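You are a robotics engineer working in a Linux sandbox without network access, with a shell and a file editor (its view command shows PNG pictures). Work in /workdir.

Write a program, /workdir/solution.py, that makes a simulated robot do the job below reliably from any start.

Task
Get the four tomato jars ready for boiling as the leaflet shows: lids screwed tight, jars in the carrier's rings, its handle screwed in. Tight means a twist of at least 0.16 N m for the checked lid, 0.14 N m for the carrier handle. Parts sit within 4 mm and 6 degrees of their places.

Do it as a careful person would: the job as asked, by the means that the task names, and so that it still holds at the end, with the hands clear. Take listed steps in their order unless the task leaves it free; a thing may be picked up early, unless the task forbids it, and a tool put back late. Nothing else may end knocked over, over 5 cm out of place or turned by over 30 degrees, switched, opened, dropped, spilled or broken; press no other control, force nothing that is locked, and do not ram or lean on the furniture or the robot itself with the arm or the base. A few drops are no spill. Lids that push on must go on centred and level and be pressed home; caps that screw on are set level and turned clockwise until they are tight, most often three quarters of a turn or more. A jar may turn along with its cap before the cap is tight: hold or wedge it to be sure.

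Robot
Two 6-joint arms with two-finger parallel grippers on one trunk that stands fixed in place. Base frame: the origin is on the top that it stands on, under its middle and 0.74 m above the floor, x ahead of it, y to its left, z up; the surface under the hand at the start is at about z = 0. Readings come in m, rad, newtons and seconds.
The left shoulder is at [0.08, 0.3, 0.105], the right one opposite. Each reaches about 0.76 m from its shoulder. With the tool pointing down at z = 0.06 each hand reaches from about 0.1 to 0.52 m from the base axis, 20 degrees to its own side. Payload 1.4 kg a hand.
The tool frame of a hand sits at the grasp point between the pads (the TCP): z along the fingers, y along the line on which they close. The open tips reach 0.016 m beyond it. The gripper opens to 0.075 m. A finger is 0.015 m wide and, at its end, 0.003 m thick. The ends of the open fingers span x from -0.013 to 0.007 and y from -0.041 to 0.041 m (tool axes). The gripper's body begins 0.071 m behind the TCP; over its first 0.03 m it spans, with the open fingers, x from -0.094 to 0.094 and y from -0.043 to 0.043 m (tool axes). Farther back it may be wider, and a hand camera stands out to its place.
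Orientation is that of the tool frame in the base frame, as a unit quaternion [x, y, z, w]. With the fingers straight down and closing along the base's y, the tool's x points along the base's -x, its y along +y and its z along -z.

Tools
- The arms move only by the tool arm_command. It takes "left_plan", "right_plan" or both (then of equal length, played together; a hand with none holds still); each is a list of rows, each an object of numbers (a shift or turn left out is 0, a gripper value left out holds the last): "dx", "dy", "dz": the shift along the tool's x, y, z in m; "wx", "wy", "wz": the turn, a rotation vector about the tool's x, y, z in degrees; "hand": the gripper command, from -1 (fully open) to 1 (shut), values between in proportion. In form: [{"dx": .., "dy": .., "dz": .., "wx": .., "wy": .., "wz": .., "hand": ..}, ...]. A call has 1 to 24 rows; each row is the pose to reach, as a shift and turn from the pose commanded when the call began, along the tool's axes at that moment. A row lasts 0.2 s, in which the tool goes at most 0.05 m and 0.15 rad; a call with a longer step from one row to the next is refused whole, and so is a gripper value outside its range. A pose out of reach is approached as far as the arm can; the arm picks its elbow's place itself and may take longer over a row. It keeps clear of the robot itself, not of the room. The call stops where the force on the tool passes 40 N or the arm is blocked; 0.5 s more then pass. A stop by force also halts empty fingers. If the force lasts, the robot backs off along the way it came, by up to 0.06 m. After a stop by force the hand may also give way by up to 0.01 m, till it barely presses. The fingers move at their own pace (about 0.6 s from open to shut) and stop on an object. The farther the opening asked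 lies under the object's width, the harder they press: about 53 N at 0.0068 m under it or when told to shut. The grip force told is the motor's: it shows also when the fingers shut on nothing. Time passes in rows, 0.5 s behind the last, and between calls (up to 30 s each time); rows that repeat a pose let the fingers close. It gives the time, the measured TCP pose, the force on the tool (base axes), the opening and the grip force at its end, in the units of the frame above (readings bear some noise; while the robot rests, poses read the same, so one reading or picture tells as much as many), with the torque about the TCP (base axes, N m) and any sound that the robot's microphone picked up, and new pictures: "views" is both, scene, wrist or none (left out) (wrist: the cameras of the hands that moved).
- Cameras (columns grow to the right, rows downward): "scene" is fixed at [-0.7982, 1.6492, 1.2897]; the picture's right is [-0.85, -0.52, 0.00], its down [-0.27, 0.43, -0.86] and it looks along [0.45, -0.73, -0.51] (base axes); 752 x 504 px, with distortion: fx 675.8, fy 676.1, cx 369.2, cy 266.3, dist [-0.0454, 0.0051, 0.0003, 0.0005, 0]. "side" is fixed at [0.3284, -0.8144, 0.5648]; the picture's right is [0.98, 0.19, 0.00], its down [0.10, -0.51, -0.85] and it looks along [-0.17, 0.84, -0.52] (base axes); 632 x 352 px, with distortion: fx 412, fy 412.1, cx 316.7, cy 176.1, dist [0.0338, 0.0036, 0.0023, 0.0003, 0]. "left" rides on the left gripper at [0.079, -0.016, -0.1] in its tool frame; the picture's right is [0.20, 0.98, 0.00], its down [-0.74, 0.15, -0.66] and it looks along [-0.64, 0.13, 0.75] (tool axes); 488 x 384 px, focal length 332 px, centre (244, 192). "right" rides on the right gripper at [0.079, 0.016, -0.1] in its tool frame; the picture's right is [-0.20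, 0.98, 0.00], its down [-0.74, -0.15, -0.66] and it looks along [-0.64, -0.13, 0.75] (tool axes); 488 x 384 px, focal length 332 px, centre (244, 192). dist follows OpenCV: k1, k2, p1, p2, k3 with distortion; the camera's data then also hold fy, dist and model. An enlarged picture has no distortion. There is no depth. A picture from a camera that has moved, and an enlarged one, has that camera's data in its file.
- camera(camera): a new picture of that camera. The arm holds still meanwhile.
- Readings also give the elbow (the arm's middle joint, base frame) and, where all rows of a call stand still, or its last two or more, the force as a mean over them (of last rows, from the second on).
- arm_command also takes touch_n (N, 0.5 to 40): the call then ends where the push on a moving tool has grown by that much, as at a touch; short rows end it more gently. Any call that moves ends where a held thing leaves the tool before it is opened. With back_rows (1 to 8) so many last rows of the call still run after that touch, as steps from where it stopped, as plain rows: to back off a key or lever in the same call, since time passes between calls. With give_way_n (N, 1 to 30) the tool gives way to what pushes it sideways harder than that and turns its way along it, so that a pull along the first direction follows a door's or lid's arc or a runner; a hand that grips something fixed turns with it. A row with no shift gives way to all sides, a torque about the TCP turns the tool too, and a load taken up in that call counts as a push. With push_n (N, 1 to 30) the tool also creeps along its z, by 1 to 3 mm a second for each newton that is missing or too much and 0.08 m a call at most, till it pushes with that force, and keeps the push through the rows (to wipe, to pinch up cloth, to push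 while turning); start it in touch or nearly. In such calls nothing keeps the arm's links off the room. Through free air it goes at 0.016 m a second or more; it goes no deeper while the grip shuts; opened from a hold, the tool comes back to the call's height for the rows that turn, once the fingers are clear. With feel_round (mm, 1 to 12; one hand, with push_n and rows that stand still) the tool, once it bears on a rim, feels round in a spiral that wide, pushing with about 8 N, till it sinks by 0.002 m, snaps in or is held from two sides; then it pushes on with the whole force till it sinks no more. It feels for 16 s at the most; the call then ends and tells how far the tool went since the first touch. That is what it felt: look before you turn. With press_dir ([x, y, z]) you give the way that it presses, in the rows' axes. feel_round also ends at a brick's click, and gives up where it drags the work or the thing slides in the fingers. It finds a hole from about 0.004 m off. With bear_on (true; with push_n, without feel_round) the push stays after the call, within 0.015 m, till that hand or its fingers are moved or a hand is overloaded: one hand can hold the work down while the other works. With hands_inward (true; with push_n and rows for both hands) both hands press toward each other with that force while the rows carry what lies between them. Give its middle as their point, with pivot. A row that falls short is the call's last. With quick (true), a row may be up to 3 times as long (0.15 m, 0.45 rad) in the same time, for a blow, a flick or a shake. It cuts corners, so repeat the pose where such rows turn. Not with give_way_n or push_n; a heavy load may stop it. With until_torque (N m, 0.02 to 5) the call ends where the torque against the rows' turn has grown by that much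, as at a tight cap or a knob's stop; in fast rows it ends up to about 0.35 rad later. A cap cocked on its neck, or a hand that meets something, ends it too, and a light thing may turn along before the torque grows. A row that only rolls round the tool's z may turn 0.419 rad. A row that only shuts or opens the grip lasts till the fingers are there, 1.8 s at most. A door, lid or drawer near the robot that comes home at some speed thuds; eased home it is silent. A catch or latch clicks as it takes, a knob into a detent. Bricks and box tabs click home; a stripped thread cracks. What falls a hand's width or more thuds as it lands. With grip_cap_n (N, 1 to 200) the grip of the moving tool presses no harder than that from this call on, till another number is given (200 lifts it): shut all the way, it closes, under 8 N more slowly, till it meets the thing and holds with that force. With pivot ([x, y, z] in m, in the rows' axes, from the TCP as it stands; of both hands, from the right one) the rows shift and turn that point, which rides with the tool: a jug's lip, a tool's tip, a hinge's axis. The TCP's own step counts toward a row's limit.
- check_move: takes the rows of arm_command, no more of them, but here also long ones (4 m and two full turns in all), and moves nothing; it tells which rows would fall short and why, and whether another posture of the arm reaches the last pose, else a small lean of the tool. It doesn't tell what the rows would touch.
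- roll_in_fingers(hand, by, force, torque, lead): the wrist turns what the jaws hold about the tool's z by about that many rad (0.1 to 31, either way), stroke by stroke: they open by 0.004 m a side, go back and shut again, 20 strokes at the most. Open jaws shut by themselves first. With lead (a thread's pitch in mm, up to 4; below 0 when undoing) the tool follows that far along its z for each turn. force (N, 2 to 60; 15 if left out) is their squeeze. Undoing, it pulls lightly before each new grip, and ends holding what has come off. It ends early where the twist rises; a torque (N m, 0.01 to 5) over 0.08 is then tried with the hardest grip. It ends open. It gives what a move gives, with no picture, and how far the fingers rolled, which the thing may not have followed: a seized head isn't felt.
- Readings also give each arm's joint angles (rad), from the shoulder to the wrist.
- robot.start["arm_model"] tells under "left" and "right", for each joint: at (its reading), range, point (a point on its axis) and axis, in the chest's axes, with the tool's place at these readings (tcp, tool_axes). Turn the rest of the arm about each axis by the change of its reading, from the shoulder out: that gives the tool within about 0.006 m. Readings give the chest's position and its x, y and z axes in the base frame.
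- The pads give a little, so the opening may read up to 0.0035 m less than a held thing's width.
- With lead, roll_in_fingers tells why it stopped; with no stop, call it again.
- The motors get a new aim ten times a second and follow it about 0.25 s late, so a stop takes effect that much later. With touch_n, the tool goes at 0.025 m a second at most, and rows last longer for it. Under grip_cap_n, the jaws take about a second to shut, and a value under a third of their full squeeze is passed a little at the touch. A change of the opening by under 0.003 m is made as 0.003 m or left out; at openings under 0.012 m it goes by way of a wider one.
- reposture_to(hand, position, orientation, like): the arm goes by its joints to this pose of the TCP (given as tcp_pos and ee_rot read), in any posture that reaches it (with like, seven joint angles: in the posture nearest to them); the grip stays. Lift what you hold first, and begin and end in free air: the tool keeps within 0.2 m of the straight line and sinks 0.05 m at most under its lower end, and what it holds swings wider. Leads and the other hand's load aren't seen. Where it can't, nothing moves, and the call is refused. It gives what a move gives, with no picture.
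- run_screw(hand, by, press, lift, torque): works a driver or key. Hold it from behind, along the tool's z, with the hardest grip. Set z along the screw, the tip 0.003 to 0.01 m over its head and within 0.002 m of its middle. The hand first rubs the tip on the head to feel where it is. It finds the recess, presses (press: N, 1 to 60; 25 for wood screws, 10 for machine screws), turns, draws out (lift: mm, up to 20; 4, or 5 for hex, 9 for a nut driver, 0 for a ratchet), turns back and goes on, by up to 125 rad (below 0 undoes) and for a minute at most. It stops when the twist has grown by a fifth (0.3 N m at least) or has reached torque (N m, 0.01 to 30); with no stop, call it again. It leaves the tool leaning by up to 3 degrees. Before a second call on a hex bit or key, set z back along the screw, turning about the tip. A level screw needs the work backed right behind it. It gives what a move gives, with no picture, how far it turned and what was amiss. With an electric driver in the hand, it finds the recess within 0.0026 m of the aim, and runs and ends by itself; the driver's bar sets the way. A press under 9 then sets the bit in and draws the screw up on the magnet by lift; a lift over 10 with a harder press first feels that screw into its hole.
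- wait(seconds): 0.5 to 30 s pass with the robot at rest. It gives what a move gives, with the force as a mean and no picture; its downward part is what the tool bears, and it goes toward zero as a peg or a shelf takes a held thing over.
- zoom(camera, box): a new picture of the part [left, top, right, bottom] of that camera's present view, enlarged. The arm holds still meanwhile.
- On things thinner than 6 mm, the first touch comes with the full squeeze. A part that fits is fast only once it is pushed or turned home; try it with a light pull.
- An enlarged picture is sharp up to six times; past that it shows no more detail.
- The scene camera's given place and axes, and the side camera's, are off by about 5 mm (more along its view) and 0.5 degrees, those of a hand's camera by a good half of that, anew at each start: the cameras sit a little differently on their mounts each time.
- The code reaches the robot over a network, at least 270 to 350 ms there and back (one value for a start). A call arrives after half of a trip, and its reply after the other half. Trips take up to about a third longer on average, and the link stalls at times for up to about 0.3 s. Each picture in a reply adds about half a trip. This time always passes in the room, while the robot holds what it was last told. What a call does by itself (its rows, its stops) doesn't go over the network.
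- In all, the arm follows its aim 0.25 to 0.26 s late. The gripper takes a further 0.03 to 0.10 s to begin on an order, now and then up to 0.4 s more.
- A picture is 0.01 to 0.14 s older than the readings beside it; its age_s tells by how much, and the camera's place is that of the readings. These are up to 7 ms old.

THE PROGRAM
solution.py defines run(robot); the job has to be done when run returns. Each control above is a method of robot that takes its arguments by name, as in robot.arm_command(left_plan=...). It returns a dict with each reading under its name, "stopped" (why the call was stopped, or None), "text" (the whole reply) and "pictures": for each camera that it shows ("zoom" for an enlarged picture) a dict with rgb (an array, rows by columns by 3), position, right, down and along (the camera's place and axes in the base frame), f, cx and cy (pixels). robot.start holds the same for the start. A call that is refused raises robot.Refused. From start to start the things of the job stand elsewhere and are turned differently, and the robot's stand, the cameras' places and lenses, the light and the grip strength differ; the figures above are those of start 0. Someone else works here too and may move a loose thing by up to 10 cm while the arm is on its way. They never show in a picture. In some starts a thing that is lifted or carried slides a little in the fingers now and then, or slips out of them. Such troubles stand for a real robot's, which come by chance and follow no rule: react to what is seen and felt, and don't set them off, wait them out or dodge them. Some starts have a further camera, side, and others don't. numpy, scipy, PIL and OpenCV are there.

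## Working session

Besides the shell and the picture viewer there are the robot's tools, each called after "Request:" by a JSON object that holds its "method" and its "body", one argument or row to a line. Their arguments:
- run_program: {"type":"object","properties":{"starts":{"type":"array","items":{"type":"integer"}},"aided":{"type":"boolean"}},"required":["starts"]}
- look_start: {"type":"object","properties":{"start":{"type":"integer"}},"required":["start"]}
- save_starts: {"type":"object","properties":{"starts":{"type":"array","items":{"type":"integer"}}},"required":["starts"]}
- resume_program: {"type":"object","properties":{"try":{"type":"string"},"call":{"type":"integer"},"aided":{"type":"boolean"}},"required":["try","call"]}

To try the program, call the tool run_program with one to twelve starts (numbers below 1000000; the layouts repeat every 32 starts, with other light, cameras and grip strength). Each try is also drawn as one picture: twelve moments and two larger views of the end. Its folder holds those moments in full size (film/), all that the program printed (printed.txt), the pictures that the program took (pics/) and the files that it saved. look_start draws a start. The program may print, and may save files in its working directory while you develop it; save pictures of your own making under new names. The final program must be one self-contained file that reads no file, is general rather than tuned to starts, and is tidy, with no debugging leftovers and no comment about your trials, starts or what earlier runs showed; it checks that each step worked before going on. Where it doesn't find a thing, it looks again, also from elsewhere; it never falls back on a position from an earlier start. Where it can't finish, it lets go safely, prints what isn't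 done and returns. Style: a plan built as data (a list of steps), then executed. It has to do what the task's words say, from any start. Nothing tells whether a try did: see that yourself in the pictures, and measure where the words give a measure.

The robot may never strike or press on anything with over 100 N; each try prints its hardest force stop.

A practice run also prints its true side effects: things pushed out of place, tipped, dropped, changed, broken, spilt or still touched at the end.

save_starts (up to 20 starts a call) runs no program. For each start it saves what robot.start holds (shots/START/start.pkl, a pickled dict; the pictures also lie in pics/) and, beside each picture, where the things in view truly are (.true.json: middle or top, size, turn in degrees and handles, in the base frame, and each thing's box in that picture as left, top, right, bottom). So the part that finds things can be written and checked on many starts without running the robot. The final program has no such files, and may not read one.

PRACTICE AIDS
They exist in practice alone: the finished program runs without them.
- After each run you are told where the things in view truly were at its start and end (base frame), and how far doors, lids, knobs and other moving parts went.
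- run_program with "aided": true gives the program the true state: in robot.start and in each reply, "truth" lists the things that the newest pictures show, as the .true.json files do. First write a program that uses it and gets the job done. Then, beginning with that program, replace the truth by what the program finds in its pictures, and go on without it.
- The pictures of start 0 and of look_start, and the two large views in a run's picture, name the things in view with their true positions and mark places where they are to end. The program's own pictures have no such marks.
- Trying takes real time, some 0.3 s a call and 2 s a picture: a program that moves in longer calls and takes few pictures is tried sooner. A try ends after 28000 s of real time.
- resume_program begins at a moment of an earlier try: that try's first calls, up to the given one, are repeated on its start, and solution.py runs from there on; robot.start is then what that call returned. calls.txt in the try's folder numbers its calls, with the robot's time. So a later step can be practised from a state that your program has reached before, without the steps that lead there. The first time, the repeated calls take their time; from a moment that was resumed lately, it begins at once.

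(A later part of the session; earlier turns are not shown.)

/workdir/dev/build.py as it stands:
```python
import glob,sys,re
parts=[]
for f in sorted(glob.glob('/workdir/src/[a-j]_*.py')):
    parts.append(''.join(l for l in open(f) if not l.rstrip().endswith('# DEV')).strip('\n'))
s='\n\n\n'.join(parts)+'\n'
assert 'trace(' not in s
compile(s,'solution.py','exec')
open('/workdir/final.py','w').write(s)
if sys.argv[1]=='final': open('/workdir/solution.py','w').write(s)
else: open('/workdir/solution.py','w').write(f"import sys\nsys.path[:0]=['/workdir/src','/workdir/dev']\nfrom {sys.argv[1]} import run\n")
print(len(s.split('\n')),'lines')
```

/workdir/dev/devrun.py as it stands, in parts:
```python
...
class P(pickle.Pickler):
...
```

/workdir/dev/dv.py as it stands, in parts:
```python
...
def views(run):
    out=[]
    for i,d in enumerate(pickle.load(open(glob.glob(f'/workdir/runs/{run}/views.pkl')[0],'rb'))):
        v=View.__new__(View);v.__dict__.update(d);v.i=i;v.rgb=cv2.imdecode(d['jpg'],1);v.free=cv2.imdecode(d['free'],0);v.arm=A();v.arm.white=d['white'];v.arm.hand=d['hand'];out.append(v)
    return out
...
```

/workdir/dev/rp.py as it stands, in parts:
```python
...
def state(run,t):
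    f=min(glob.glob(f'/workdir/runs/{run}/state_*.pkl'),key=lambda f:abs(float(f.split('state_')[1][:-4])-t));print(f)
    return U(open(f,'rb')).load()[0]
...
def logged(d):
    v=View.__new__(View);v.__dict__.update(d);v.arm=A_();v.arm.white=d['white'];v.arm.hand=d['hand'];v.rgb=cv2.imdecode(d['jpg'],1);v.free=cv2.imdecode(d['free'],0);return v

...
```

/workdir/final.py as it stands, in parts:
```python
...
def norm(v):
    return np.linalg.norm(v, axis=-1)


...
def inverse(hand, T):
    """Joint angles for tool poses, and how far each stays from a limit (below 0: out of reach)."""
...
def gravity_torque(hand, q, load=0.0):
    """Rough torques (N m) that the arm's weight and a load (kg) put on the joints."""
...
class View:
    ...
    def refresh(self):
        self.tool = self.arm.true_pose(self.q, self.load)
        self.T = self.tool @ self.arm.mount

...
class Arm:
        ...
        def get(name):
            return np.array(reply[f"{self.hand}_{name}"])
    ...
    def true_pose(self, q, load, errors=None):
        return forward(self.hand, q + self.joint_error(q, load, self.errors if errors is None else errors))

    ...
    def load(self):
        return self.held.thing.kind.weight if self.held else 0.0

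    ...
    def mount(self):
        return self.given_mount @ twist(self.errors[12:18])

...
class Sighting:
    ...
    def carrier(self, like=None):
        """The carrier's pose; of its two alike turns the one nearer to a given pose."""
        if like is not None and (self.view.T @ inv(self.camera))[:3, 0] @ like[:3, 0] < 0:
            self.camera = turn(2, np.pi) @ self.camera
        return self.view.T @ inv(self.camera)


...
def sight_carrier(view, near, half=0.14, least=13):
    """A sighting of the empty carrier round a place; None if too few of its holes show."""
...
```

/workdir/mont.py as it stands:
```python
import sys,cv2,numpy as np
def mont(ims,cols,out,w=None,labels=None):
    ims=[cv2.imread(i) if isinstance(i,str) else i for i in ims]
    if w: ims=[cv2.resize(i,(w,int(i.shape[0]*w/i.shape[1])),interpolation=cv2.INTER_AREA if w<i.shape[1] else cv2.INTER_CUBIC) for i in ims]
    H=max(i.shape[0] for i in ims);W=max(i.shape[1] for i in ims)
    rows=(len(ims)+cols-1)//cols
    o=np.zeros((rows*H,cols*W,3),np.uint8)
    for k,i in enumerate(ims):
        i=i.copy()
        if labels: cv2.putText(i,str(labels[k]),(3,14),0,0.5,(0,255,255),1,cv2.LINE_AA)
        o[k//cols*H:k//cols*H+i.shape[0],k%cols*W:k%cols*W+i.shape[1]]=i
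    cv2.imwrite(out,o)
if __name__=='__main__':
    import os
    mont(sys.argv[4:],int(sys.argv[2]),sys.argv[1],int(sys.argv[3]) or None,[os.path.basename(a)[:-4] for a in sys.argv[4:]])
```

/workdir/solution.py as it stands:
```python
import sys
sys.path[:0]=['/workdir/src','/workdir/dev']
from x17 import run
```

Request:
{"method": "run_program", "body": {
  "starts": [128031,96004,96031,128002,128008,103,110,121],
  "aided": true
}}

```text
start 128031: the program ran to its end; ended at 537 s after 397 calls; force stops 0; side effects: none; picture: runs/056_start128031/film.png
truly, at the start (base frame, m): jar carrier middle [0.375, 0.021, 0.016], turned 93.0 degrees; tomato jar middle [0.302, 0.328, 0.051], turned -156.0 degrees; tomato jar middle [0.282, 0.11, 0.027], turned 158.0 degrees; tomato jar middle [0.43, 0.351, 0.051], turned 10.0 degrees; tomato jar middle [0.386, 0.19, 0.051], turned 2.0 degrees; checked lid middle [0.235, -0.126, 0.016], turned -10.0 degrees; checked lid middle [0.232, -0.279, 0.016], turned 55.0 degrees; checked lid middle [0.443, -0.126, 0.015], turned -56.0 degrees; checked lid middle [0.388, -0.287, 0.016], turned -107.0 degrees; carrier handle middle [0.342, -0.178, 0.024], turned 92.0 degrees; jar board middle [0.342, 0.284, 0.005], turned -88.0 degrees; lid board middle [0.335, -0.223, 0.011], turned -90.0 degrees; trivet base middle [0.575, 0.367, 0.011], turned -90.0 degrees; preserves leaflet middle [0.595, 0.027, 0.133], turned -90.0 degrees
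truly, at the end (base frame, m): jar carrier middle [0.375, 0.021, 0.016], turned 93.0 degrees; tomato jar middle [0.302, 0.328, 0.051], turned -156.0 degrees; tomato jar middle [0.282, 0.11, 0.027], turned 158.0 degrees; tomato jar middle [0.43, 0.351, 0.051], turned 10.0 degrees; tomato jar middle [0.386, 0.19, 0.051], turned 2.0 degrees; checked lid middle [0.235, -0.126, 0.016], turned -10.0 degrees; checked lid middle [0.232, -0.279, 0.016], turned 55.0 degrees; checked lid middle [0.443, -0.126, 0.015], turned -56.0 degrees; checked lid middle [0.388, -0.287, 0.016], turned -107.0 degrees; carrier handle middle [0.342, -0.178, 0.024], turned 92.0 degrees; lid board middle [0.335, -0.223, 0.011], turned -90.0 degrees; preserves leaflet middle [0.595, 0.027, 0.133], turned -90.0 degrees; jar board middle [0.342, 0.284, 0.005], turned -88.0 degrees
t 536 cpu 12

start 96004: the program ran to its end; ended at 542 s after 396 calls; force stops 0; side effects: none; picture: runs/056_start96004/film.png
truly, at the start (base frame, m): jar carrier middle [0.312, 0.121, 0.016], turned -104.0 degrees; tomato jar middle [0.313, 0.539, 0.027], turned 0.0 degrees; tomato jar middle [0.217, 0.339, 0.051], turned -147.0 degrees; tomato jar middle [0.311, 0.339, 0.051], turned 139.0 degrees; tomato jar middle [0.418, 0.333, 0.051], turned 46.0 degrees; checked lid middle [0.361, -0.068, 0.016], turned -172.0 degrees; checked lid middle [0.201, -0.223, 0.012], turned -94.0 degrees; checked lid middle [0.446, -0.075, 0.016], turned 74.0 degrees; checked lid middle [0.393, -0.218, 0.016], turned 130.0 degrees; carrier handle middle [0.46, -0.173, 0.024], turned 96.0 degrees; jar board middle [0.323, 0.369, 0.005], turned -93.0 degrees; lid board middle [0.335, -0.123, 0.011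], turned -90.0 degrees; preserves leaflet middle [0.595, 0.127, 0.133], turned -90.0 degrees; trivet base middle [0.575, 0.467, 0.011], turned -90.0 degrees
truly, at the end (base frame, m): jar carrier middle [0.312, 0.121, 0.016], turned -104.0 degrees; tomato jar middle [0.313, 0.539, 0.027], turned 0.0 degrees; tomato jar middle [0.217, 0.339, 0.051], turned -147.0 degrees; tomato jar middle [0.311, 0.339, 0.051], turned 139.0 degrees; tomato jar middle [0.418, 0.333, 0.051], turned 46.0 degrees; checked lid middle [0.361, -0.068, 0.016], turned -172.0 degrees; checked lid middle [0.201, -0.223, 0.012], turned -94.0 degrees; checked lid middle [0.446, -0.075, 0.016], turned 74.0 degrees; checked lid middle [0.393, -0.218, 0.016], turned 130.0 degrees; carrier handle middle [0.46, -0.173, 0.024], turned 96.0 degrees; lid board middle [0.335, -0.123, 0.011], turned -90.0 degrees; preserves leaflet middle [0.595, 0.127, 0.133], turned -90.0 degrees; jar board middle [0.323, 0.369, 0.005], turned -93.0 degrees
t 542 cpu 12

start 96031: the program ran to its end; ended at 517 s after 396 calls; force stops 0; side effects: none; picture: runs/056_start96031/film.png
truly, at the start (base frame, m): jar carrier middle [0.375, 0.021, 0.016], turned 93.0 degrees; tomato jar middle [0.302, 0.328, 0.051], turned -156.0 degrees; tomato jar middle [0.282, 0.11, 0.027], turned 158.0 degrees; tomato jar middle [0.43, 0.351, 0.051], turned 10.0 degrees; tomato jar middle [0.386, 0.19, 0.051], turned 2.0 degrees; checked lid middle [0.235, -0.126, 0.016], turned -10.0 degrees; checked lid middle [0.232, -0.279, 0.016], turned 55.0 degrees; checked lid middle [0.443, -0.126, 0.015], turned -56.0 degrees; checked lid middle [0.388, -0.287, 0.016], turned -107.0 degrees; carrier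 handle middle [0.342, -0.178, 0.024], turned 92.0 degrees; jar board middle [0.342, 0.284, 0.005], turned -88.0 degrees; lid board middle [0.335, -0.223, 0.011], turned -90.0 degrees; trivet base middle [0.575, 0.367, 0.011], turned -90.0 degrees; preserves leaflet middle [0.595, 0.027, 0.133], turned -90.0 degrees
truly, at the end (base frame, m): jar carrier middle [0.375, 0.021, 0.016], turned 93.0 degrees; tomato jar middle [0.302, 0.328, 0.051], turned -156.0 degrees; tomato jar middle [0.282, 0.11, 0.027], turned 158.0 degrees; tomato jar middle [0.43, 0.351, 0.051], turned 10.0 degrees; tomato jar middle [0.386, 0.19, 0.051], turned 2.0 degrees; checked lid middle [0.235, -0.126, 0.016], turned -10.0 degrees; checked lid middle [0.232, -0.279, 0.016], turned 55.0 degrees; checked lid middle [0.443, -0.126, 0.015], turned -56.0 degrees; checked lid middle [0.388, -0.287, 0.016], turned -107.0 degrees; carrier handle middle [0.342, -0.178, 0.024], turned 92.0 degrees; preserves leaflet middle [0.595, 0.027, 0.133], turned -90.0 degrees; lid board middle [0.335, -0.223, 0.011], turned -90.0 degrees; jar board middle [0.342, 0.284, 0.005], turned -88.0 degrees
t 516 cpu 12

start 128002: the program ran to its end; ended at 550 s after 395 calls; force stops 0; side effects: none; picture: runs/056_start128002/film.png
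truly, at the start (base frame, m): jar carrier middle [0.335, 0.026, 0.016], turned -90.0 degrees; tomato jar middle [0.149, 0.291, 0.027], turned -89.0 degrees; tomato jar middle [0.336, 0.125, 0.04], turned 3.0 degrees; tomato jar middle [0.355, 0.34, 0.051], turned -7.0 degrees; tomato jar middle [0.431, 0.202, 0.051], turned -114.0 degrees; checked lid middle [0.255, -0.192, 0.016], turned 8.0 degrees; checked lid middle [0.147, -0.194, 0.006], turned 142.0 degrees; checked lid middle [0.385, -0.231, 0.016], turned 45.0 degrees; checked lid middle [0.392, -0.33, 0.014], turned 87.0 degrees; carrier handle middle [0.405, -0.13, 0.019], turned 88.0 degrees; jar board middle [0.335, 0.277, 0.005], turned -90.0 degrees; lid board middle [0.335, -0.223, 0.011], turned -90.0 degrees; trivet base middle [0.575, 0.367, 0.011], turned -90.0 degrees; preserves leaflet middle [0.589, 0.046, 0.133], turned -92.0 degrees
truly, at the end (base frame, m): jar carrier middle [0.335, 0.026, 0.016], turned -90.0 degrees; tomato jar middle [0.149, 0.291, 0.027], turned -89.0 degrees; tomato jar middle [0.336, 0.125, 0.04], turned 3.0 degrees; tomato jar middle [0.355, 0.34, 0.051], turned -7.0 degrees; tomato jar middle [0.431, 0.202, 0.051], turned -114.0 degrees; checked lid middle [0.255, -0.192, 0.016], turned 8.0 degrees; checked lid middle [0.147, -0.194, 0.006], turned 142.0 degrees; checked lid middle [0.385, -0.231, 0.016], turned 45.0 degrees; checked lid middle [0.392, -0.33, 0.014], turned 87.0 degrees; carrier handle middle [0.405, -0.13, 0.019], turned 88.0 degrees; lid board middle [0.335, -0.223, 0.011], turned -90.0 degrees; preserves leaflet middle [0.589, 0.046, 0.133], turned -92.0 degrees; jar board middle [0.335, 0.277, 0.005], turned -90.0 degrees
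t 549 cpu 12

start 128008: the program ran to its end; ended at 506 s after 395 calls; force stops 0; side effects: none; picture: runs/056_start128008/film.png
truly, at the start (base frame, m): jar carrier middle [0.328, 0.134, 0.016], turned -86.0 degrees; tomato jar middle [0.252, 0.469, 0.051], turned -118.0 degrees; tomato jar middle [0.206, 0.357, 0.051], turned 138.0 degrees; tomato jar middle [0.384, 0.386, 0.051], turned 58.0 degrees; tomato jar middle [0.351, 0.288, 0.051], turned -145.0 degrees; checked lid middle [0.363, -0.22, 0.015], turned -111.0 degrees; checked lid middle [0.151, -0.105, 0.006], turned -136.0 degrees; checked lid middle [0.426, -0.023, 0.016], turned 87.0 degrees; checked lid middle [0.46, -0.186, 0.016], turned 101.0 degrees; carrier handle middle [0.334, -0.01, 0.024], turned 79.0 degrees; jar board middle [0.3, 0.363, 0.005], turned -97.0 degrees; lid board middle [0.346, -0.116, 0.011], turned -86.0 degrees; preserves leaflet middle [0.595, 0.127, 0.133], turned -90.0 degrees; trivet base middle [0.575, 0.467, 0.011], turned -90.0 degrees; pressure plate middle [0.325, -0.251, -0.244], turned -90.0 degrees; stave board middle [0.215, 0.417, -0.252], turned -90.0 degrees
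truly, at the end (base frame, m): jar carrier middle [0.328, 0.134, 0.016], turned -86.0 degrees; tomato jar middle [0.252, 0.469, 0.051], turned -118.0 degrees; tomato jar middle [0.206, 0.357, 0.051], turned 138.0 degrees; tomato jar middle [0.384, 0.386, 0.051], turned 58.0 degrees; tomato jar middle [0.351, 0.288, 0.051], turned -145.0 degrees; checked lid middle [0.363, -0.22, 0.015], turned -111.0 degrees; checked lid middle [0.151, -0.105, 0.006], turned -136.0 degrees; checked lid middle [0.426, -0.023, 0.016], turned 87.0 degrees; checked lid middle [0.46, -0.186, 0.016], turned 101.0 degrees; carrier handle middle [0.334, -0.01, 0.024], turned 79.0 degrees; lid board middle [0.346, -0.116, 0.011], turned -86.0 degrees; jar board middle [0.3, 0.363, 0.005], turned -97.0 degrees; preserves leaflet middle [0.595, 0.127, 0.133], turned -90.0 degrees
t 505 cpu 12

start 103: the program ran to its end; ended at 527 s after 395 calls; force stops 0; side effects: none; picture: runs/056_start103/film.png
truly, at the start (base frame, m): jar carrier middle [0.322, -0.145, 0.016], turned 171.0 degrees; tomato jar middle [0.219, 0.196, 0.051], turned -113.0 degrees; tomato jar middle [0.12, -0.092, 0.028], turned -76.0 degrees; tomato jar middle [0.333, 0.203, 0.051], turned 26.0 degrees; tomato jar middle [0.236, 0.076, 0.051], turned 80.0 degrees; checked lid middle [0.16, -0.279, 0.013], turned 122.0 degrees; checked lid middle [0.025, -0.449, 0.006], turned 172.0 degrees; checked lid middle [0.399, -0.323, 0.016], turned 86.0 degrees; checked lid middle [0.293, -0.465, 0.016], turned 74.0 degrees; carrier handle middle [0.383, -0.396, 0.02], turned -47.0 degrees; lid board middle [0.285, -0.373, 0.011], turned -90.0 degrees; trivet base middle [0.525, 0.217, 0.011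], turned -90.0 degrees; preserves leaflet middle [0.545, -0.123, 0.133], turned -90.0 degrees; jar board middle [0.277, 0.129, 0.005], turned -86.0 degrees; pressure plate middle [0.275, -0.501, -0.244], turned -90.0 degrees
truly, at the end (base frame, m): jar carrier middle [0.322, -0.145, 0.016], turned 171.0 degrees; tomato jar middle [0.219, 0.196, 0.051], turned -113.0 degrees; tomato jar middle [0.12, -0.092, 0.028], turned -76.0 degrees; tomato jar middle [0.333, 0.203, 0.051], turned 26.0 degrees; tomato jar middle [0.236, 0.076, 0.051], turned 80.0 degrees; checked lid middle [0.16, -0.279, 0.013], turned 122.0 degrees; checked lid middle [0.025, -0.449, 0.006], turned 172.0 degrees; checked lid middle [0.399, -0.323, 0.016], turned 86.0 degrees; checked lid middle [0.293, -0.465, 0.016], turned 74.0 degrees; carrier handle middle [0.383, -0.396, 0.02], turned -47.0 degrees; lid board middle [0.285, -0.373, 0.011], turned -90.0 degrees; preserves leaflet middle [0.545, -0.123, 0.133], turned -90.0 degrees; jar board middle [0.277, 0.129, 0.005], turned -86.0 degrees; press pan middle [0.15, -0.123, -0.194], turned -90.0 degrees
t 527 cpu 12

start 110: the program ran to its end; ended at 505 s after 395 calls; force stops 0; side effects: none; picture: runs/056_start110/film.png
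truly, at the start (base frame, m): jar carrier middle [0.335, 0.026, 0.016], turned -90.0 degrees; tomato jar middle [0.255, 0.371, 0.051], turned 6.0 degrees; tomato jar middle [0.26, 0.255, 0.051], turned 37.0 degrees; tomato jar middle [0.388, 0.234, 0.051], turned 113.0 degrees; tomato jar middle [0.252, 0.137, 0.028], turned 152.0 degrees; checked lid middle [0.454, -0.325, 0.014], turned 104.0 degrees; checked lid middle [0.264, -0.225, 0.016], turned 173.0 degrees; checked lid middle [0.418, -0.127, 0.016], turned 25.0 degrees; checked lid middle [0.354, -0.221, 0.016], turned 130.0 degrees; carrier handle middle [0.374, -0.325, 0.02], turned -76.0 degrees; jar board middle [0.327, 0.281, 0.005], turned -90.0 degrees; lid board middle [0.348, -0.224, 0.011], turned -88.0 degrees; trivet base middle [0.575, 0.367, 0.011], turned -90.0 degrees; preserves leaflet middle [0.595, 0.027, 0.133], turned -90.0 degrees
truly, at the end (base frame, m): jar carrier middle [0.335, 0.026, 0.016], turned -90.0 degrees; tomato jar middle [0.255, 0.371, 0.051], turned 6.0 degrees; tomato jar middle [0.26, 0.255, 0.051], turned 37.0 degrees; tomato jar middle [0.388, 0.234, 0.051], turned 113.0 degrees; tomato jar middle [0.252, 0.137, 0.028], turned 152.0 degrees; checked lid middle [0.454, -0.325, 0.014], turned 104.0 degrees; checked lid middle [0.264, -0.225, 0.016], turned 173.0 degrees; checked lid middle [0.418, -0.127, 0.016], turned 25.0 degrees; checked lid middle [0.354, -0.221, 0.016], turned 130.0 degrees; carrier handle middle [0.374, -0.325, 0.02], turned -76.0 degrees; lid board middle [0.348, -0.224, 0.011], turned -88.0 degrees; preserves leaflet middle [0.595, 0.027, 0.133], turned -90.0 degrees; jar board middle [0.327, 0.281, 0.005], turned -90.0 degrees
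t 505 cpu 12

start 121: the program ran to its end; ended at 539 s after 396 calls; force stops 0; side effects: none; picture: runs/056_start121/film.png
truly, at the start (base frame, m): jar carrier middle [0.28, 0.124, 0.016], turned 55.0 degrees; tomato jar middle [0.297, 0.423, 0.051], turned 164.0 degrees; tomato jar middle [0.258, 0.316, 0.051], turned -40.0 degrees; tomato jar middle [0.407, 0.455, 0.051], turned 128.0 degrees; tomato jar middle [0.395, 0.327, 0.051], turned -90.0 degrees; checked lid middle [0.225, -0.064, 0.016], turned -180.0 degrees; checked lid middle [0.15, -0.176, 0.006], turned -164.0 degrees; checked lid middle [0.453, -0.094, 0.016], turned -164.0 degrees; checked lid middle [0.373, -0.089, 0.016], turned 108.0 degrees; carrier handle middle [0.453, -0.214, 0.019], turned -42.0 degrees; jar board middle [0.335, 0.377, 0.005], turned -90.0 degrees; lid board middle [0.335, -0.123, 0.011], turned -90.0 degrees; preserves leaflet middle [0.595, 0.127, 0.133], turned -90.0 degrees; trivet base middle [0.575, 0.467, 0.011], turned -90.0 degrees; stave board middle [0.215, 0.417, -0.252], turned -90.0 degrees
truly, at the end (base frame, m): jar carrier middle [0.28, 0.124, 0.016], turned 55.0 degrees; tomato jar middle [0.297, 0.423, 0.051], turned 164.0 degrees; tomato jar middle [0.258, 0.316, 0.051], turned -40.0 degrees; tomato jar middle [0.407, 0.455, 0.051], turned 128.0 degrees; tomato jar middle [0.395, 0.327, 0.051], turned -90.0 degrees; checked lid middle [0.225, -0.064, 0.016], turned -180.0 degrees; checked lid middle [0.15, -0.176, 0.006], turned -164.0 degrees; checked lid middle [0.453, -0.094, 0.016], turned -164.0 degrees; checked lid middle [0.373, -0.089, 0.016], turned 108.0 degrees; carrier handle middle [0.453,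 -0.214, 0.019], turned -42.0 degrees; lid board middle [0.335, -0.123, 0.011], turned -90.0 degrees; jar board middle [0.335, 0.377, 0.005], turned -90.0 degrees; preserves leaflet middle [0.595, 0.127, 0.133], turned -90.0 degrees
t 538 cpu 12
```

```bash
cd /workdir/dev && python3 build.py final && cat > z1.py <<'E'
"""sightings of the experiment's pictures"""
from rp import *
import pickle
D=[]
for d in sorted(glob.glob('/workdir/runs/056_*')):
    run=os.path.basename(d);cell=state(run,1e4);V=pickle.load(open(d+'/views.pkl','rb'))
    tc=[t for v in V for t in v['truth'] or [] if t['name']=='jar carrier'][0]
    for arm in cell.arms:
        rows=[]
        for k,e in enumerate(V):
            if e['hand']!=arm.hand or e['q'][0]<-0.3 and k<22: continue
            v=logged(e);v.arm=arm;v.refresh();s=sight_carrier(v,cell.carrier[:3,3])
            if s: s.carrier(cell.carrier);rows.append(dict(q=e['q'],cam=s.camera,W=s.weight,dir=e.get('dir',np.zeros(6)),pair=e.get('pair',-1),k=k,holes=s.holes.sum()))
        D.append(dict(run=run,hand=arm.hand,rows=rows,C=cell.carrier,mount=arm.given_mount,errors=arm.errors,true=tc));print(run,arm.hand,len(rows))
pickle.dump(D,open('z1.pkl','wb'))
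E
time python3 z1.py; cat > z2.py <<'E'
from rp import *
import pickle
import matplotlib
E
python3 z2.py
```

```text
2422 lines
/workdir/runs/056_start103/state_157.3.pkl
056_start103 left 54
056_start103 right 57
/workdir/runs/056_start110/state_153.0.pkl
056_start110 left 56
056_start110 right 54
/workdir/runs/056_start121/state_159.1.pkl
056_start121 left 58
056_start121 right 54
/workdir/runs/056_start128002/state_159.9.pkl
056_start128002 left 56
056_start128002 right 54
/workdir/runs/056_start128008/state_152.2.pkl
056_start128008 left 57
056_start128008 right 54
/workdir/runs/056_start128031/state_160.9.pkl
056_start128031 left 55
056_start128031 right 54
/workdir/runs/056_start96004/state_163.1.pkl
056_start96004 left 54
056_start96004 right 54
/workdir/runs/056_start96031/state_155.4.pkl
056_start96031 left 56
056_start96031 right 55
real	1m31.280s
user	1m27.111s
sys	0m4.950s
Traceback (most recent call last):
  File "/workdir/dev/z2.py", line 3, in <module>
    import matplotlib
ModuleNotFoundError: No module named 'matplotlib'
```

```bash
cd /workdir/dev && cat > z2.py <<'E'
from rp import *
import pickle
np.set_printoptions(precision=2,suppress=True,linewidth=220)
D=pickle.load(open('z1.pkl','rb'))
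def armof(d):
    a=Arm.__new__(Arm);a.hand=d['hand'];a.errors=d['errors'];a.given_mount=d['mount'];a.held=None;return a
if __name__=='__main__':
  for d in D:
    a=armof(d);R=d['rows'];q=np.array([r['q'] for r in R]);cam=np.array([r['cam'] for r in R]);pair=np.array([r['pair'] for r in R]);dr=np.array([r['dir'] for r in R])
    T=d['C']@cam@inv(a.mount);P=a.true_pose(q,0.)
    dq=np.degrees(inverse(a.hand,T)[0]-inverse(a.hand,P)[0]);e=(P@a.mount@inv(cam)-d['C'])[:,:3,3]*1e3;tau=gravity_torque(a.hand,q)
    print(d['run'],d['hand'],'cal rms %.1f test rms %.1f max %.1f'%(np.sqrt((norm(e[pair<0])**2).mean()),np.sqrt((norm(e[pair>=0])**2).mean()),norm(e[pair>=0]).max()))
    i=np.nonzero((pair[1:]==pair[:-1])&(pair[1:]>=0))[0]
    print('   hyst mm',norm(e[i]-e[i+1]).round(1))
    if d['run'].endswith(sys.argv[1]):
        for k in i[np.argsort(tau[i,3])]: print('     ',q[k],tau[k,3:],dq[k],'pitch %.2f'%dq[k,1:4].sum(),e[k].round(1),(dq[k]-dq[k+1])*dr[k])
E
python3 z2.py 128031
```

```text
056_start103 left cal rms 0.6 test rms 1.0 max 2.2
   hyst mm [1.3 1.5 0.9 2.8 1.  0.7 1.2 1.  0.5 1.6 1.  0.8 0.6 1.2 1.1 1.2 0.7 1.  2.8 2.9 1.6 0.6]
056_start103 right cal rms 1.2 test rms 1.7 max 4.1
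   hyst mm [1.6 1.4 2.4 2.2 2.9 2.  0.8 2.4 1.8 1.4 1.6 1.4 2.2 2.2 2.9 2.1 1.  0.9 1.4 0.6 1.2 1.5]
056_start110 left cal rms 1.0 test rms 1.2 max 2.2
   hyst mm [1.9 1.5 2.7 2.  1.8 2.  2.3 1.9 1.6 1.8 2.1 2.4 1.7 1.5 1.9 1.1 1.8 1.  1.9 2.  0.9 1.7]
056_start110 right cal rms 0.6 test rms 1.2 max 2.0
   hyst mm [2.3 1.7 1.3 1.3 2.2 2.7 1.7 1.5 0.9 0.9 1.8 1.1 2.3 1.6 1.8 1.4 1.3 2.3 2.5 2.2 1.8 2.4]
056_start121 left cal rms 0.8 test rms 1.0 max 2.0
   hyst mm [0.5 0.9 2.3 1.7 1.8 1.5 2.  1.4 1.9 1.5 1.1 2.3 0.3 1.4 1.2 0.6 0.4 1.2 0.7 1.4 1.4 1. ]
056_start121 right cal rms 1.0 test rms 1.3 max 2.1
   hyst mm [3.  2.3 2.2 2.3 1.8 2.7 1.6 3.1 1.7 2.2 1.6 2.6 2.6 3.  1.7 1.7 2.1 2.6 2.7 2.5 1.4 2.5]
056_start128002 left cal rms 1.1 test rms 1.2 max 1.9
   hyst mm [0.9 1.6 2.1 2.5 1.6 1.9 1.8 1.6 1.3 1.9 1.1 2.2 2.  1.3 1.7 1.1 2.5 1.1 1.4 2.3 1.3 2.2]
056_start128002 right cal rms 0.8 test rms 1.1 max 1.8
   hyst mm [2.3 1.5 2.6 1.9 1.7 2.6 1.6 2.4 1.5 1.8 1.1 1.4 1.9 1.9 1.6 2.3 1.2 1.1 2.6 2.2 1.4 2.4]
056_start128008 left cal rms 0.6 test rms 1.2 max 2.4
   hyst mm [1.1 1.3 2.1 2.1 2.3 0.2 1.9 1.8 2.4 1.5 1.6 1.8 0.9 0.7 1.5 1.3 1.5 1.4 1.5 2.1 1.3 2.1]
056_start128008 right cal rms 0.8 test rms 0.9 max 1.8
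   hyst mm [2.2 1.  1.1 0.8 1.3 0.4 1.1 1.  1.2 0.7 1.3 0.9 1.3 0.4 1.7 0.9 0.8 1.1 0.3 1.9 1.2 2.5]
056_start128031 left cal rms 0.8 test rms 1.6 max 2.6
   hyst mm [2.  1.8 2.2 2.5 1.8 2.1 2.  1.5 2.8 2.9 2.  2.4 2.5 2.7 1.8 2.3 1.8 1.7 1.3 2.1 1.1 2.5]
      [0.2  0.45 1.36 1.39 0.86 1.31] [-0.07  0.34 -0.  ] [ 0.22 -0.03  0.13 -0.03 -0.06 -0.07] pitch 0.07 [1.7 1.4 0.1] [-0.2  -0.08  0.06 -0.07 -0.01 -0.13]
      [ 1.2   0.34  1.43  1.38  2.17 -0.98] [-0.03 -0.3   0.01] [ 0.35 -0.09  0.17  0.01  0.12  0.13] pitch 0.09 [ 1.4  0.8 -0.2] [-0.25 -0.14  0.06 -0.03 -0.01 -0.08]
      [0.35 0.37 1.32 1.4  1.04 0.61] [ 0.03  0.26 -0.02] [ 0.34 -0.16  0.13 -0.01  0.08  0.05] pitch -0.04 [ 2.   1.3 -0.2] [-0.32 -0.15 -0.15 -0.11 -0.02 -0.03]
      [ 1.26  0.27  1.59  1.25  2.28 -1.81] [ 0.04 -0.34 -0.  ] [ 0.45 -0.06  0.34 -0.1   0.25  0.13] pitch 0.18 [1.4 0.7 0.3] [-0.21 -0.07  0.1  -0.1  -0.03 -0.09]
      [ 0.99  0.43  1.27  1.4   1.92 -1.8 ] [ 0.06 -0.2  -0.  ] [ 0.2  -0.16  0.28 -0.07  0.15  0.2 ] pitch 0.04 [ 0.8 -0.1 -0.1] [-0.22 -0.09 -0.09 -0.11 -0.05 -0.03]
      [0.45 0.45 1.25 1.37 1.21 1.61] [ 0.08  0.2  -0.  ] [ 0.19 -0.35  0.52 -0.34  0.24  0.15] pitch -0.17 [ 0.6 -0.2  0.5] [-0.21 -0.06 -0.04 -0.01 -0.07 -0.01]
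      [ 0.93  0.32  1.3   1.41  1.8  -0.51] [ 0.1  -0.12  0.01] [ 0.41 -0.1   0.26 -0.06  0.07  0.13] pitch 0.10 [2.3 1.1 0.5] [-0.39 -0.04 -0.05 -0.03  0.03  0.06]
      [0.79 0.38 1.17 1.44 1.6  1.11] [ 0.15  0.02 -0.  ] [-0.05 -0.    0.08  0.09  0.02 -0.05] pitch 0.16 [ 0.4 -1.1  0.5] [-0.3  -0.02  0.07  0.   -0.09 -0.1 ]
      [0.58 0.29 1.32 1.37 1.34 0.39] [ 0.15  0.12 -0.01] [ 0.46  0.1  -0.15  0.2   0.23  0.2 ] pitch 0.14 [2.  0.9 0.3] [-0.25 -0.11 -0.07  0.01 -0.1  -0.05]
      [ 0.65  0.32  1.27  1.41  1.52 -1.59] [ 0.17 -0.01  0.01] [ 0.22  0.1  -0.15  0.17 -0.01 -0.03] pitch 0.12 [1.5 0.9 0.1] [-0.38  0.04  0.09 -0.06 -0.17  0.06]
      [ 1.22  0.08  1.81  1.04  2.22 -1.86] [ 0.22 -0.31  0.  ] [ 0.41 -0.1   0.22 -0.06  0.16  0.14] pitch 0.07 [1.5 1.  0.1] [-0.31  0.01  0.13  0.12 -0.03 -0.09]
      [0.48 0.16 1.54 1.2  1.22 1.05] [ 0.25  0.19 -0.01] [ 0.42  0.01 -0.02  0.07  0.21  0.11] pitch 0.06 [1.7 1.  0.4] [-0.3   0.05  0.1  -0.09 -0.04 -0.03]
      [0.22 0.07 1.83 0.99 0.91 1.7 ] [ 0.25  0.31 -0.01] [ 0.25  0.    0.03  0.05 -0.08  0.01] pitch 0.09 [ 1.9  1.6 -0. ] [-0.29 -0.09 -0.06 -0.04  0.01 -0.06]
      [ 0.96  0.09  1.62  1.18  1.86 -0.99] [ 0.26 -0.16  0.01] [-0.08 -0.21  0.32 -0.23 -0.07 -0.03] pitch -0.12 [ 0.  -0.2  0.3] [-0.34 -0.   -0.09  0.   -0.02 -0.07]
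      [0.87 0.28 1.32 1.32 1.72 1.95] [ 0.26 -0.04 -0.01] [ 0.1  -0.15  0.31 -0.15  0.03  0.12] pitch 0.00 [ 0.7 -0.   0.5] [-0.24 -0.12 -0.09  0.04  0.01 -0.1 ]
      [ 0.65  0.13  1.54  1.22  1.51 -1.81] [ 0.3  -0.01  0.01] [-0.01  0.17 -0.15  0.15 -0.12 -0.04] pitch 0.17 [0.8 0.3 0.4] [-0.24 -0.18 -0.15 -0.11 -0.13 -0.1 ]
      [0.47 0.13 1.59 1.14 1.21 1.89] [ 0.32  0.19 -0.01] [ 0.5  -0.2   0.2  -0.06  0.26  0.13] pitch -0.06 [2.1 1.2 0.3] [-0.36 -0.12 -0.05 -0.1   0.14  0.01]
      [0.66 0.01 1.69 1.06 1.45 1.21] [ 0.41  0.08 -0.01] [ 0.04  0.14 -0.27  0.3   0.15  0.05] pitch 0.16 [ 0.1 -0.8 -0.1] [-0.32 -0.06  0.02  0.   -0.07 -0.07]
      [0.87 0.06 1.65 1.07 1.7  1.89] [ 0.42 -0.03 -0.01] [ 0.26  0.16 -0.17  0.17 -0.09  0.  ] pitch 0.15 [1.9 1.5 0.4] [-0.26  0.03  0.02 -0.01 -0.1  -0.1 ]
      [ 0.96 -0.12  1.91  0.93  1.9  -1.8 ] [ 0.46 -0.17  0.01] [-0.11  0.01 -0.09  0.09 -0.16 -0.08] pitch 0.01 [ 0.2  0.  -0.1] [-0.24  0.02 -0.09  0.03 -0.04 -0.07]
      [ 0.38 -0.12  1.97  0.84  1.12  1.85] [ 0.48  0.22 -0.01] [ 0.09 -0.1   0.23 -0.2   0.04  0.08] pitch -0.07 [0.4 0.3 0.5] [-0.17 -0.01 -0.17 -0.23 -0.06 -0.14]
      [ 0.61 -0.27  2.09  0.73  1.41  1.98] [ 0.65  0.09 -0.02] [ 0.49 -0.06  0.11 -0.12  0.33  0.2 ] pitch -0.06 [1.1 1.3 0.3] [-0.3  -0.1   0.04 -0.06 -0.04 -0.09]
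056_start128031 right cal rms 2.7 test rms 2.8 max 8.8
   hyst mm [2.1 1.1 1.3 2.1 1.4 0.6 1.3 1.3 0.7 0.7 1.1 0.4 2.  1.4 0.9 0.9 0.9 1.8 1.5 1.8 2.  1.5]
      [0.3  0.56 1.2  1.44 0.83 1.38] [-0.08  0.35 -0.  ] [ 0.64 -2.31  2.99 -1.47  0.3   1.1 ] pitch -0.79 [ 8.2 -0.5 -0.7] [-0.12 -0.13 -0.13 -0.09 -0.03 -0.03]
      [ 1.22  0.49  1.27  1.44  2.26 -1.61] [-0.06 -0.33 -0.  ] [-0.01 -0.1   0.25 -0.28  0.05 -0.02] pitch -0.13 [-0.4 -0.3  0.3] [-0.07 -0.1  -0.01 -0.08 -0.05 -0.04]
      [ 1.11  0.4   1.33  1.39  2.08 -1.17] [ 0.02 -0.26  0.01] [-0.2  -0.28  0.42 -0.38 -0.11 -0.2 ] pitch -0.24 [-0.7  0.5  0.3] [-0.08 -0.08 -0.    0.01 -0.03  0.02]
      [0.31 0.47 1.32 1.32 0.88 1.69] [0.03 0.33 0.  ] [ 0.51 -1.35  1.47 -0.57  0.37  0.71] pitch -0.45 [ 5.2 -0.2 -0.7] [-0.13  0.06  0.17  0.1  -0.02 -0.09]
      [0.52 0.48 1.12 1.47 1.16 0.75] [ 0.05  0.21 -0.01] [ 0.8  -1.45  1.79 -0.95  0.59  0.95] pitch -0.61 [ 4.4 -0.4 -0.5] [-0.07 -0.12  0.12 -0.11 -0.05 -0.03]
      [ 0.9   0.41  1.21  1.42  1.76 -0.86] [ 0.09 -0.12  0.01] [ 0.18 -0.04  0.27 -0.2   0.06  0.13] pitch 0.03 [ 0.8 -0.6  0.9] [-0.08 -0.06 -0.12  0.08 -0.12 -0.  ]
      [0.54 0.51 1.07 1.47 1.18 1.61] [ 0.1   0.21 -0.  ] [ 0.8  -1.36  1.65 -0.66  0.71  0.93] pitch -0.37 [ 5.   0.6 -0.4] [-0.15 -0.18 -0.17  0.03 -0.01 -0.08]
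      [0.7  0.41 1.17 1.41 1.42 0.66] [ 0.13  0.09 -0.01] [ 0.08  0.05 -0.   -0.11  0.45  0.15] pitch -0.06 [-1.9  1.   0.4] [-0.22 -0.12 -0.16 -0.14 -0.04 -0.08]
      [0.47 0.34 1.39 1.25 1.09 0.98] [ 0.15  0.25 -0.01] [ 0.12  0.13 -0.22  0.09  0.36  0.22] pitch 0.00 [-0.8  0.7  0.5] [-0.17 -0.08  0.03  0.01 -0.04 -0.06]
      [ 0.91  0.38  1.26  1.37  1.81 -1.93] [ 0.16 -0.15  0.  ] [-0.24  0.21 -0.15  0.1  -0.15 -0.04] pitch 0.15 [-0.6  0.9  1. ] [-0.23  0.06 -0.19  0.06 -0.06 -0.06]
      [0.31 0.31 1.59 1.09 0.88 1.72] [ 0.16  0.33 -0.  ] [ 0.1   0.12 -0.32  0.33  0.29  0.1 ] pitch 0.13 [-0.   0.7  0.4] [-0.24 -0.12  0.04  0.03 -0.03 -0.12]
      [ 1.19  0.23  1.66  1.09  2.21 -1.99] [ 0.18 -0.31 -0.  ] [-0.01  0.11  0.   -0.01 -0.02 -0.07] pitch 0.11 [0.1 0.2 0.8] [-0.19 -0.01 -0.01 -0.09 -0.03 -0.03]
      [0.85 0.43 1.17 1.39 1.63 1.59] [ 0.18  0.   -0.01] [ 0.25  0.41 -0.47  0.32  0.35  0.22] pitch 0.26 [-0.   0.   0.5] [-0.1  -0.12  0.07 -0.1  -0.05 -0.1 ]
      [0.63 0.42 1.19 1.35 1.33 1.69] [ 0.21  0.14 -0.01] [ 0.35  0.33 -0.48  0.28  0.61  0.22] pitch 0.13 [-0.6  0.5  0.6] [ 0.04 -0.16 -0.16  0.12 -0.12  0.02]
      [ 1.05  0.21  1.6   1.14  2.   -1.53] [ 0.21 -0.23  0.01] [-0.05  0.02  0.08 -0.13 -0.24 -0.24] pitch -0.02 [ 0.8 -0.6  1.1] [-0.12 -0.14 -0.11 -0.1   0.02 -0.01]
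      [ 0.7   0.29  1.37  1.29  1.52 -1.84] [ 0.23 -0.01  0.01] [ 0.03  0.26 -0.3   0.19 -0.15 -0.07] pitch 0.14 [ 0.7 -0.9  0.3] [-0.1  -0.07 -0.03 -0.04 -0.11 -0.04]
      [0.62 0.23 1.48 1.16 1.31 1.39] [ 0.29  0.15 -0.01] [ 0.39  0.19 -0.34  0.22  0.5   0.25] pitch 0.07 [ 0.  -0.1  0.1] [-0.09 -0.   -0.08 -0.1   0.02 -0.07]
      [0.37 0.14 1.77 0.93 0.97 1.78] [ 0.31  0.29 -0.01] [ 0.24  0.18 -0.35  0.28  0.36  0.15] pitch 0.11 [-0.   0.1  0.5] [-0.06  0.05 -0.05  0.02 -0.1  -0.15]
      [ 0.87  0.12  1.65  1.08  1.76 -1.95] [ 0.34 -0.12  0.01] [ 0.08  0.19 -0.06 -0.02 -0.1  -0.05] pitch 0.11 [ 0.8 -0.9  1. ] [-0.4   0.01 -0.19  0.15 -0.21 -0.16]
      [ 1.05  0.05  1.84  0.93  2.01 -1.8 ] [ 0.36 -0.22  0.01] [-0.12  0.21 -0.12  0.03 -0.28 -0.14] pitch 0.12 [ 0.5 -0.4  1.4] [-0.19  0.03 -0.19 -0.13 -0.04 -0.13]
      [0.71 0.17 1.56 1.08 1.44 1.71] [ 0.37  0.09 -0.01] [ 0.42  0.21 -0.26  0.15  0.52  0.13] pitch 0.10 [ 0.  -0.3  0.2] [-0.15 -0.02 -0.05 -0.07 -0.03 -0.05]
      [0.47 0.07 1.81 0.88 1.12 1.84] [ 0.42  0.22 -0.01] [ 0.45  0.18 -0.32  0.25  0.49  0.09] pitch 0.10 [ 0.6 -0.5  0.6] [-0.29 -0.03 -0.06  0.03  0.01 -0.07]
056_start96004 left cal rms 0.7 test rms 1.1 max 2.5
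   hyst mm [1.6 1.4 2.4 2.5 2.5 0.9 1.5 1.3 1.8 1.5 1.2 2.  2.2 0.5 0.9 1.6 1.5 1.8 1.  1.5 1.6 2.2]
056_start96004 right cal rms 0.9 test rms 1.0 max 2.5
   hyst mm [2.1 0.7 0.9 0.8 1.  1.  1.3 0.8 1.  1.  2.3 2.  1.6 1.1 1.8 2.5 2.  2.2 0.9 1.8 1.  1.3]
056_start96031 left cal rms 1.0 test rms 1.4 max 2.4
   hyst mm [1.4 1.9 2.2 0.6 2.4 1.5 2.8 2.  2.1 2.5 2.2 2.4 1.4 2.  1.9 1.8 2.2 2.2 2.3 2.4 1.2 1.8]
056_start96031 right cal rms 0.8 test rms 0.9 max 1.9
   hyst mm [2.4 2.1 2.1 0.7 1.  1.1 1.  2.5 0.7 1.4 1.2 0.7 1.3 0.6 0.8 1.7 1.1 2.  1.4 2.  0.9 2.2]
```

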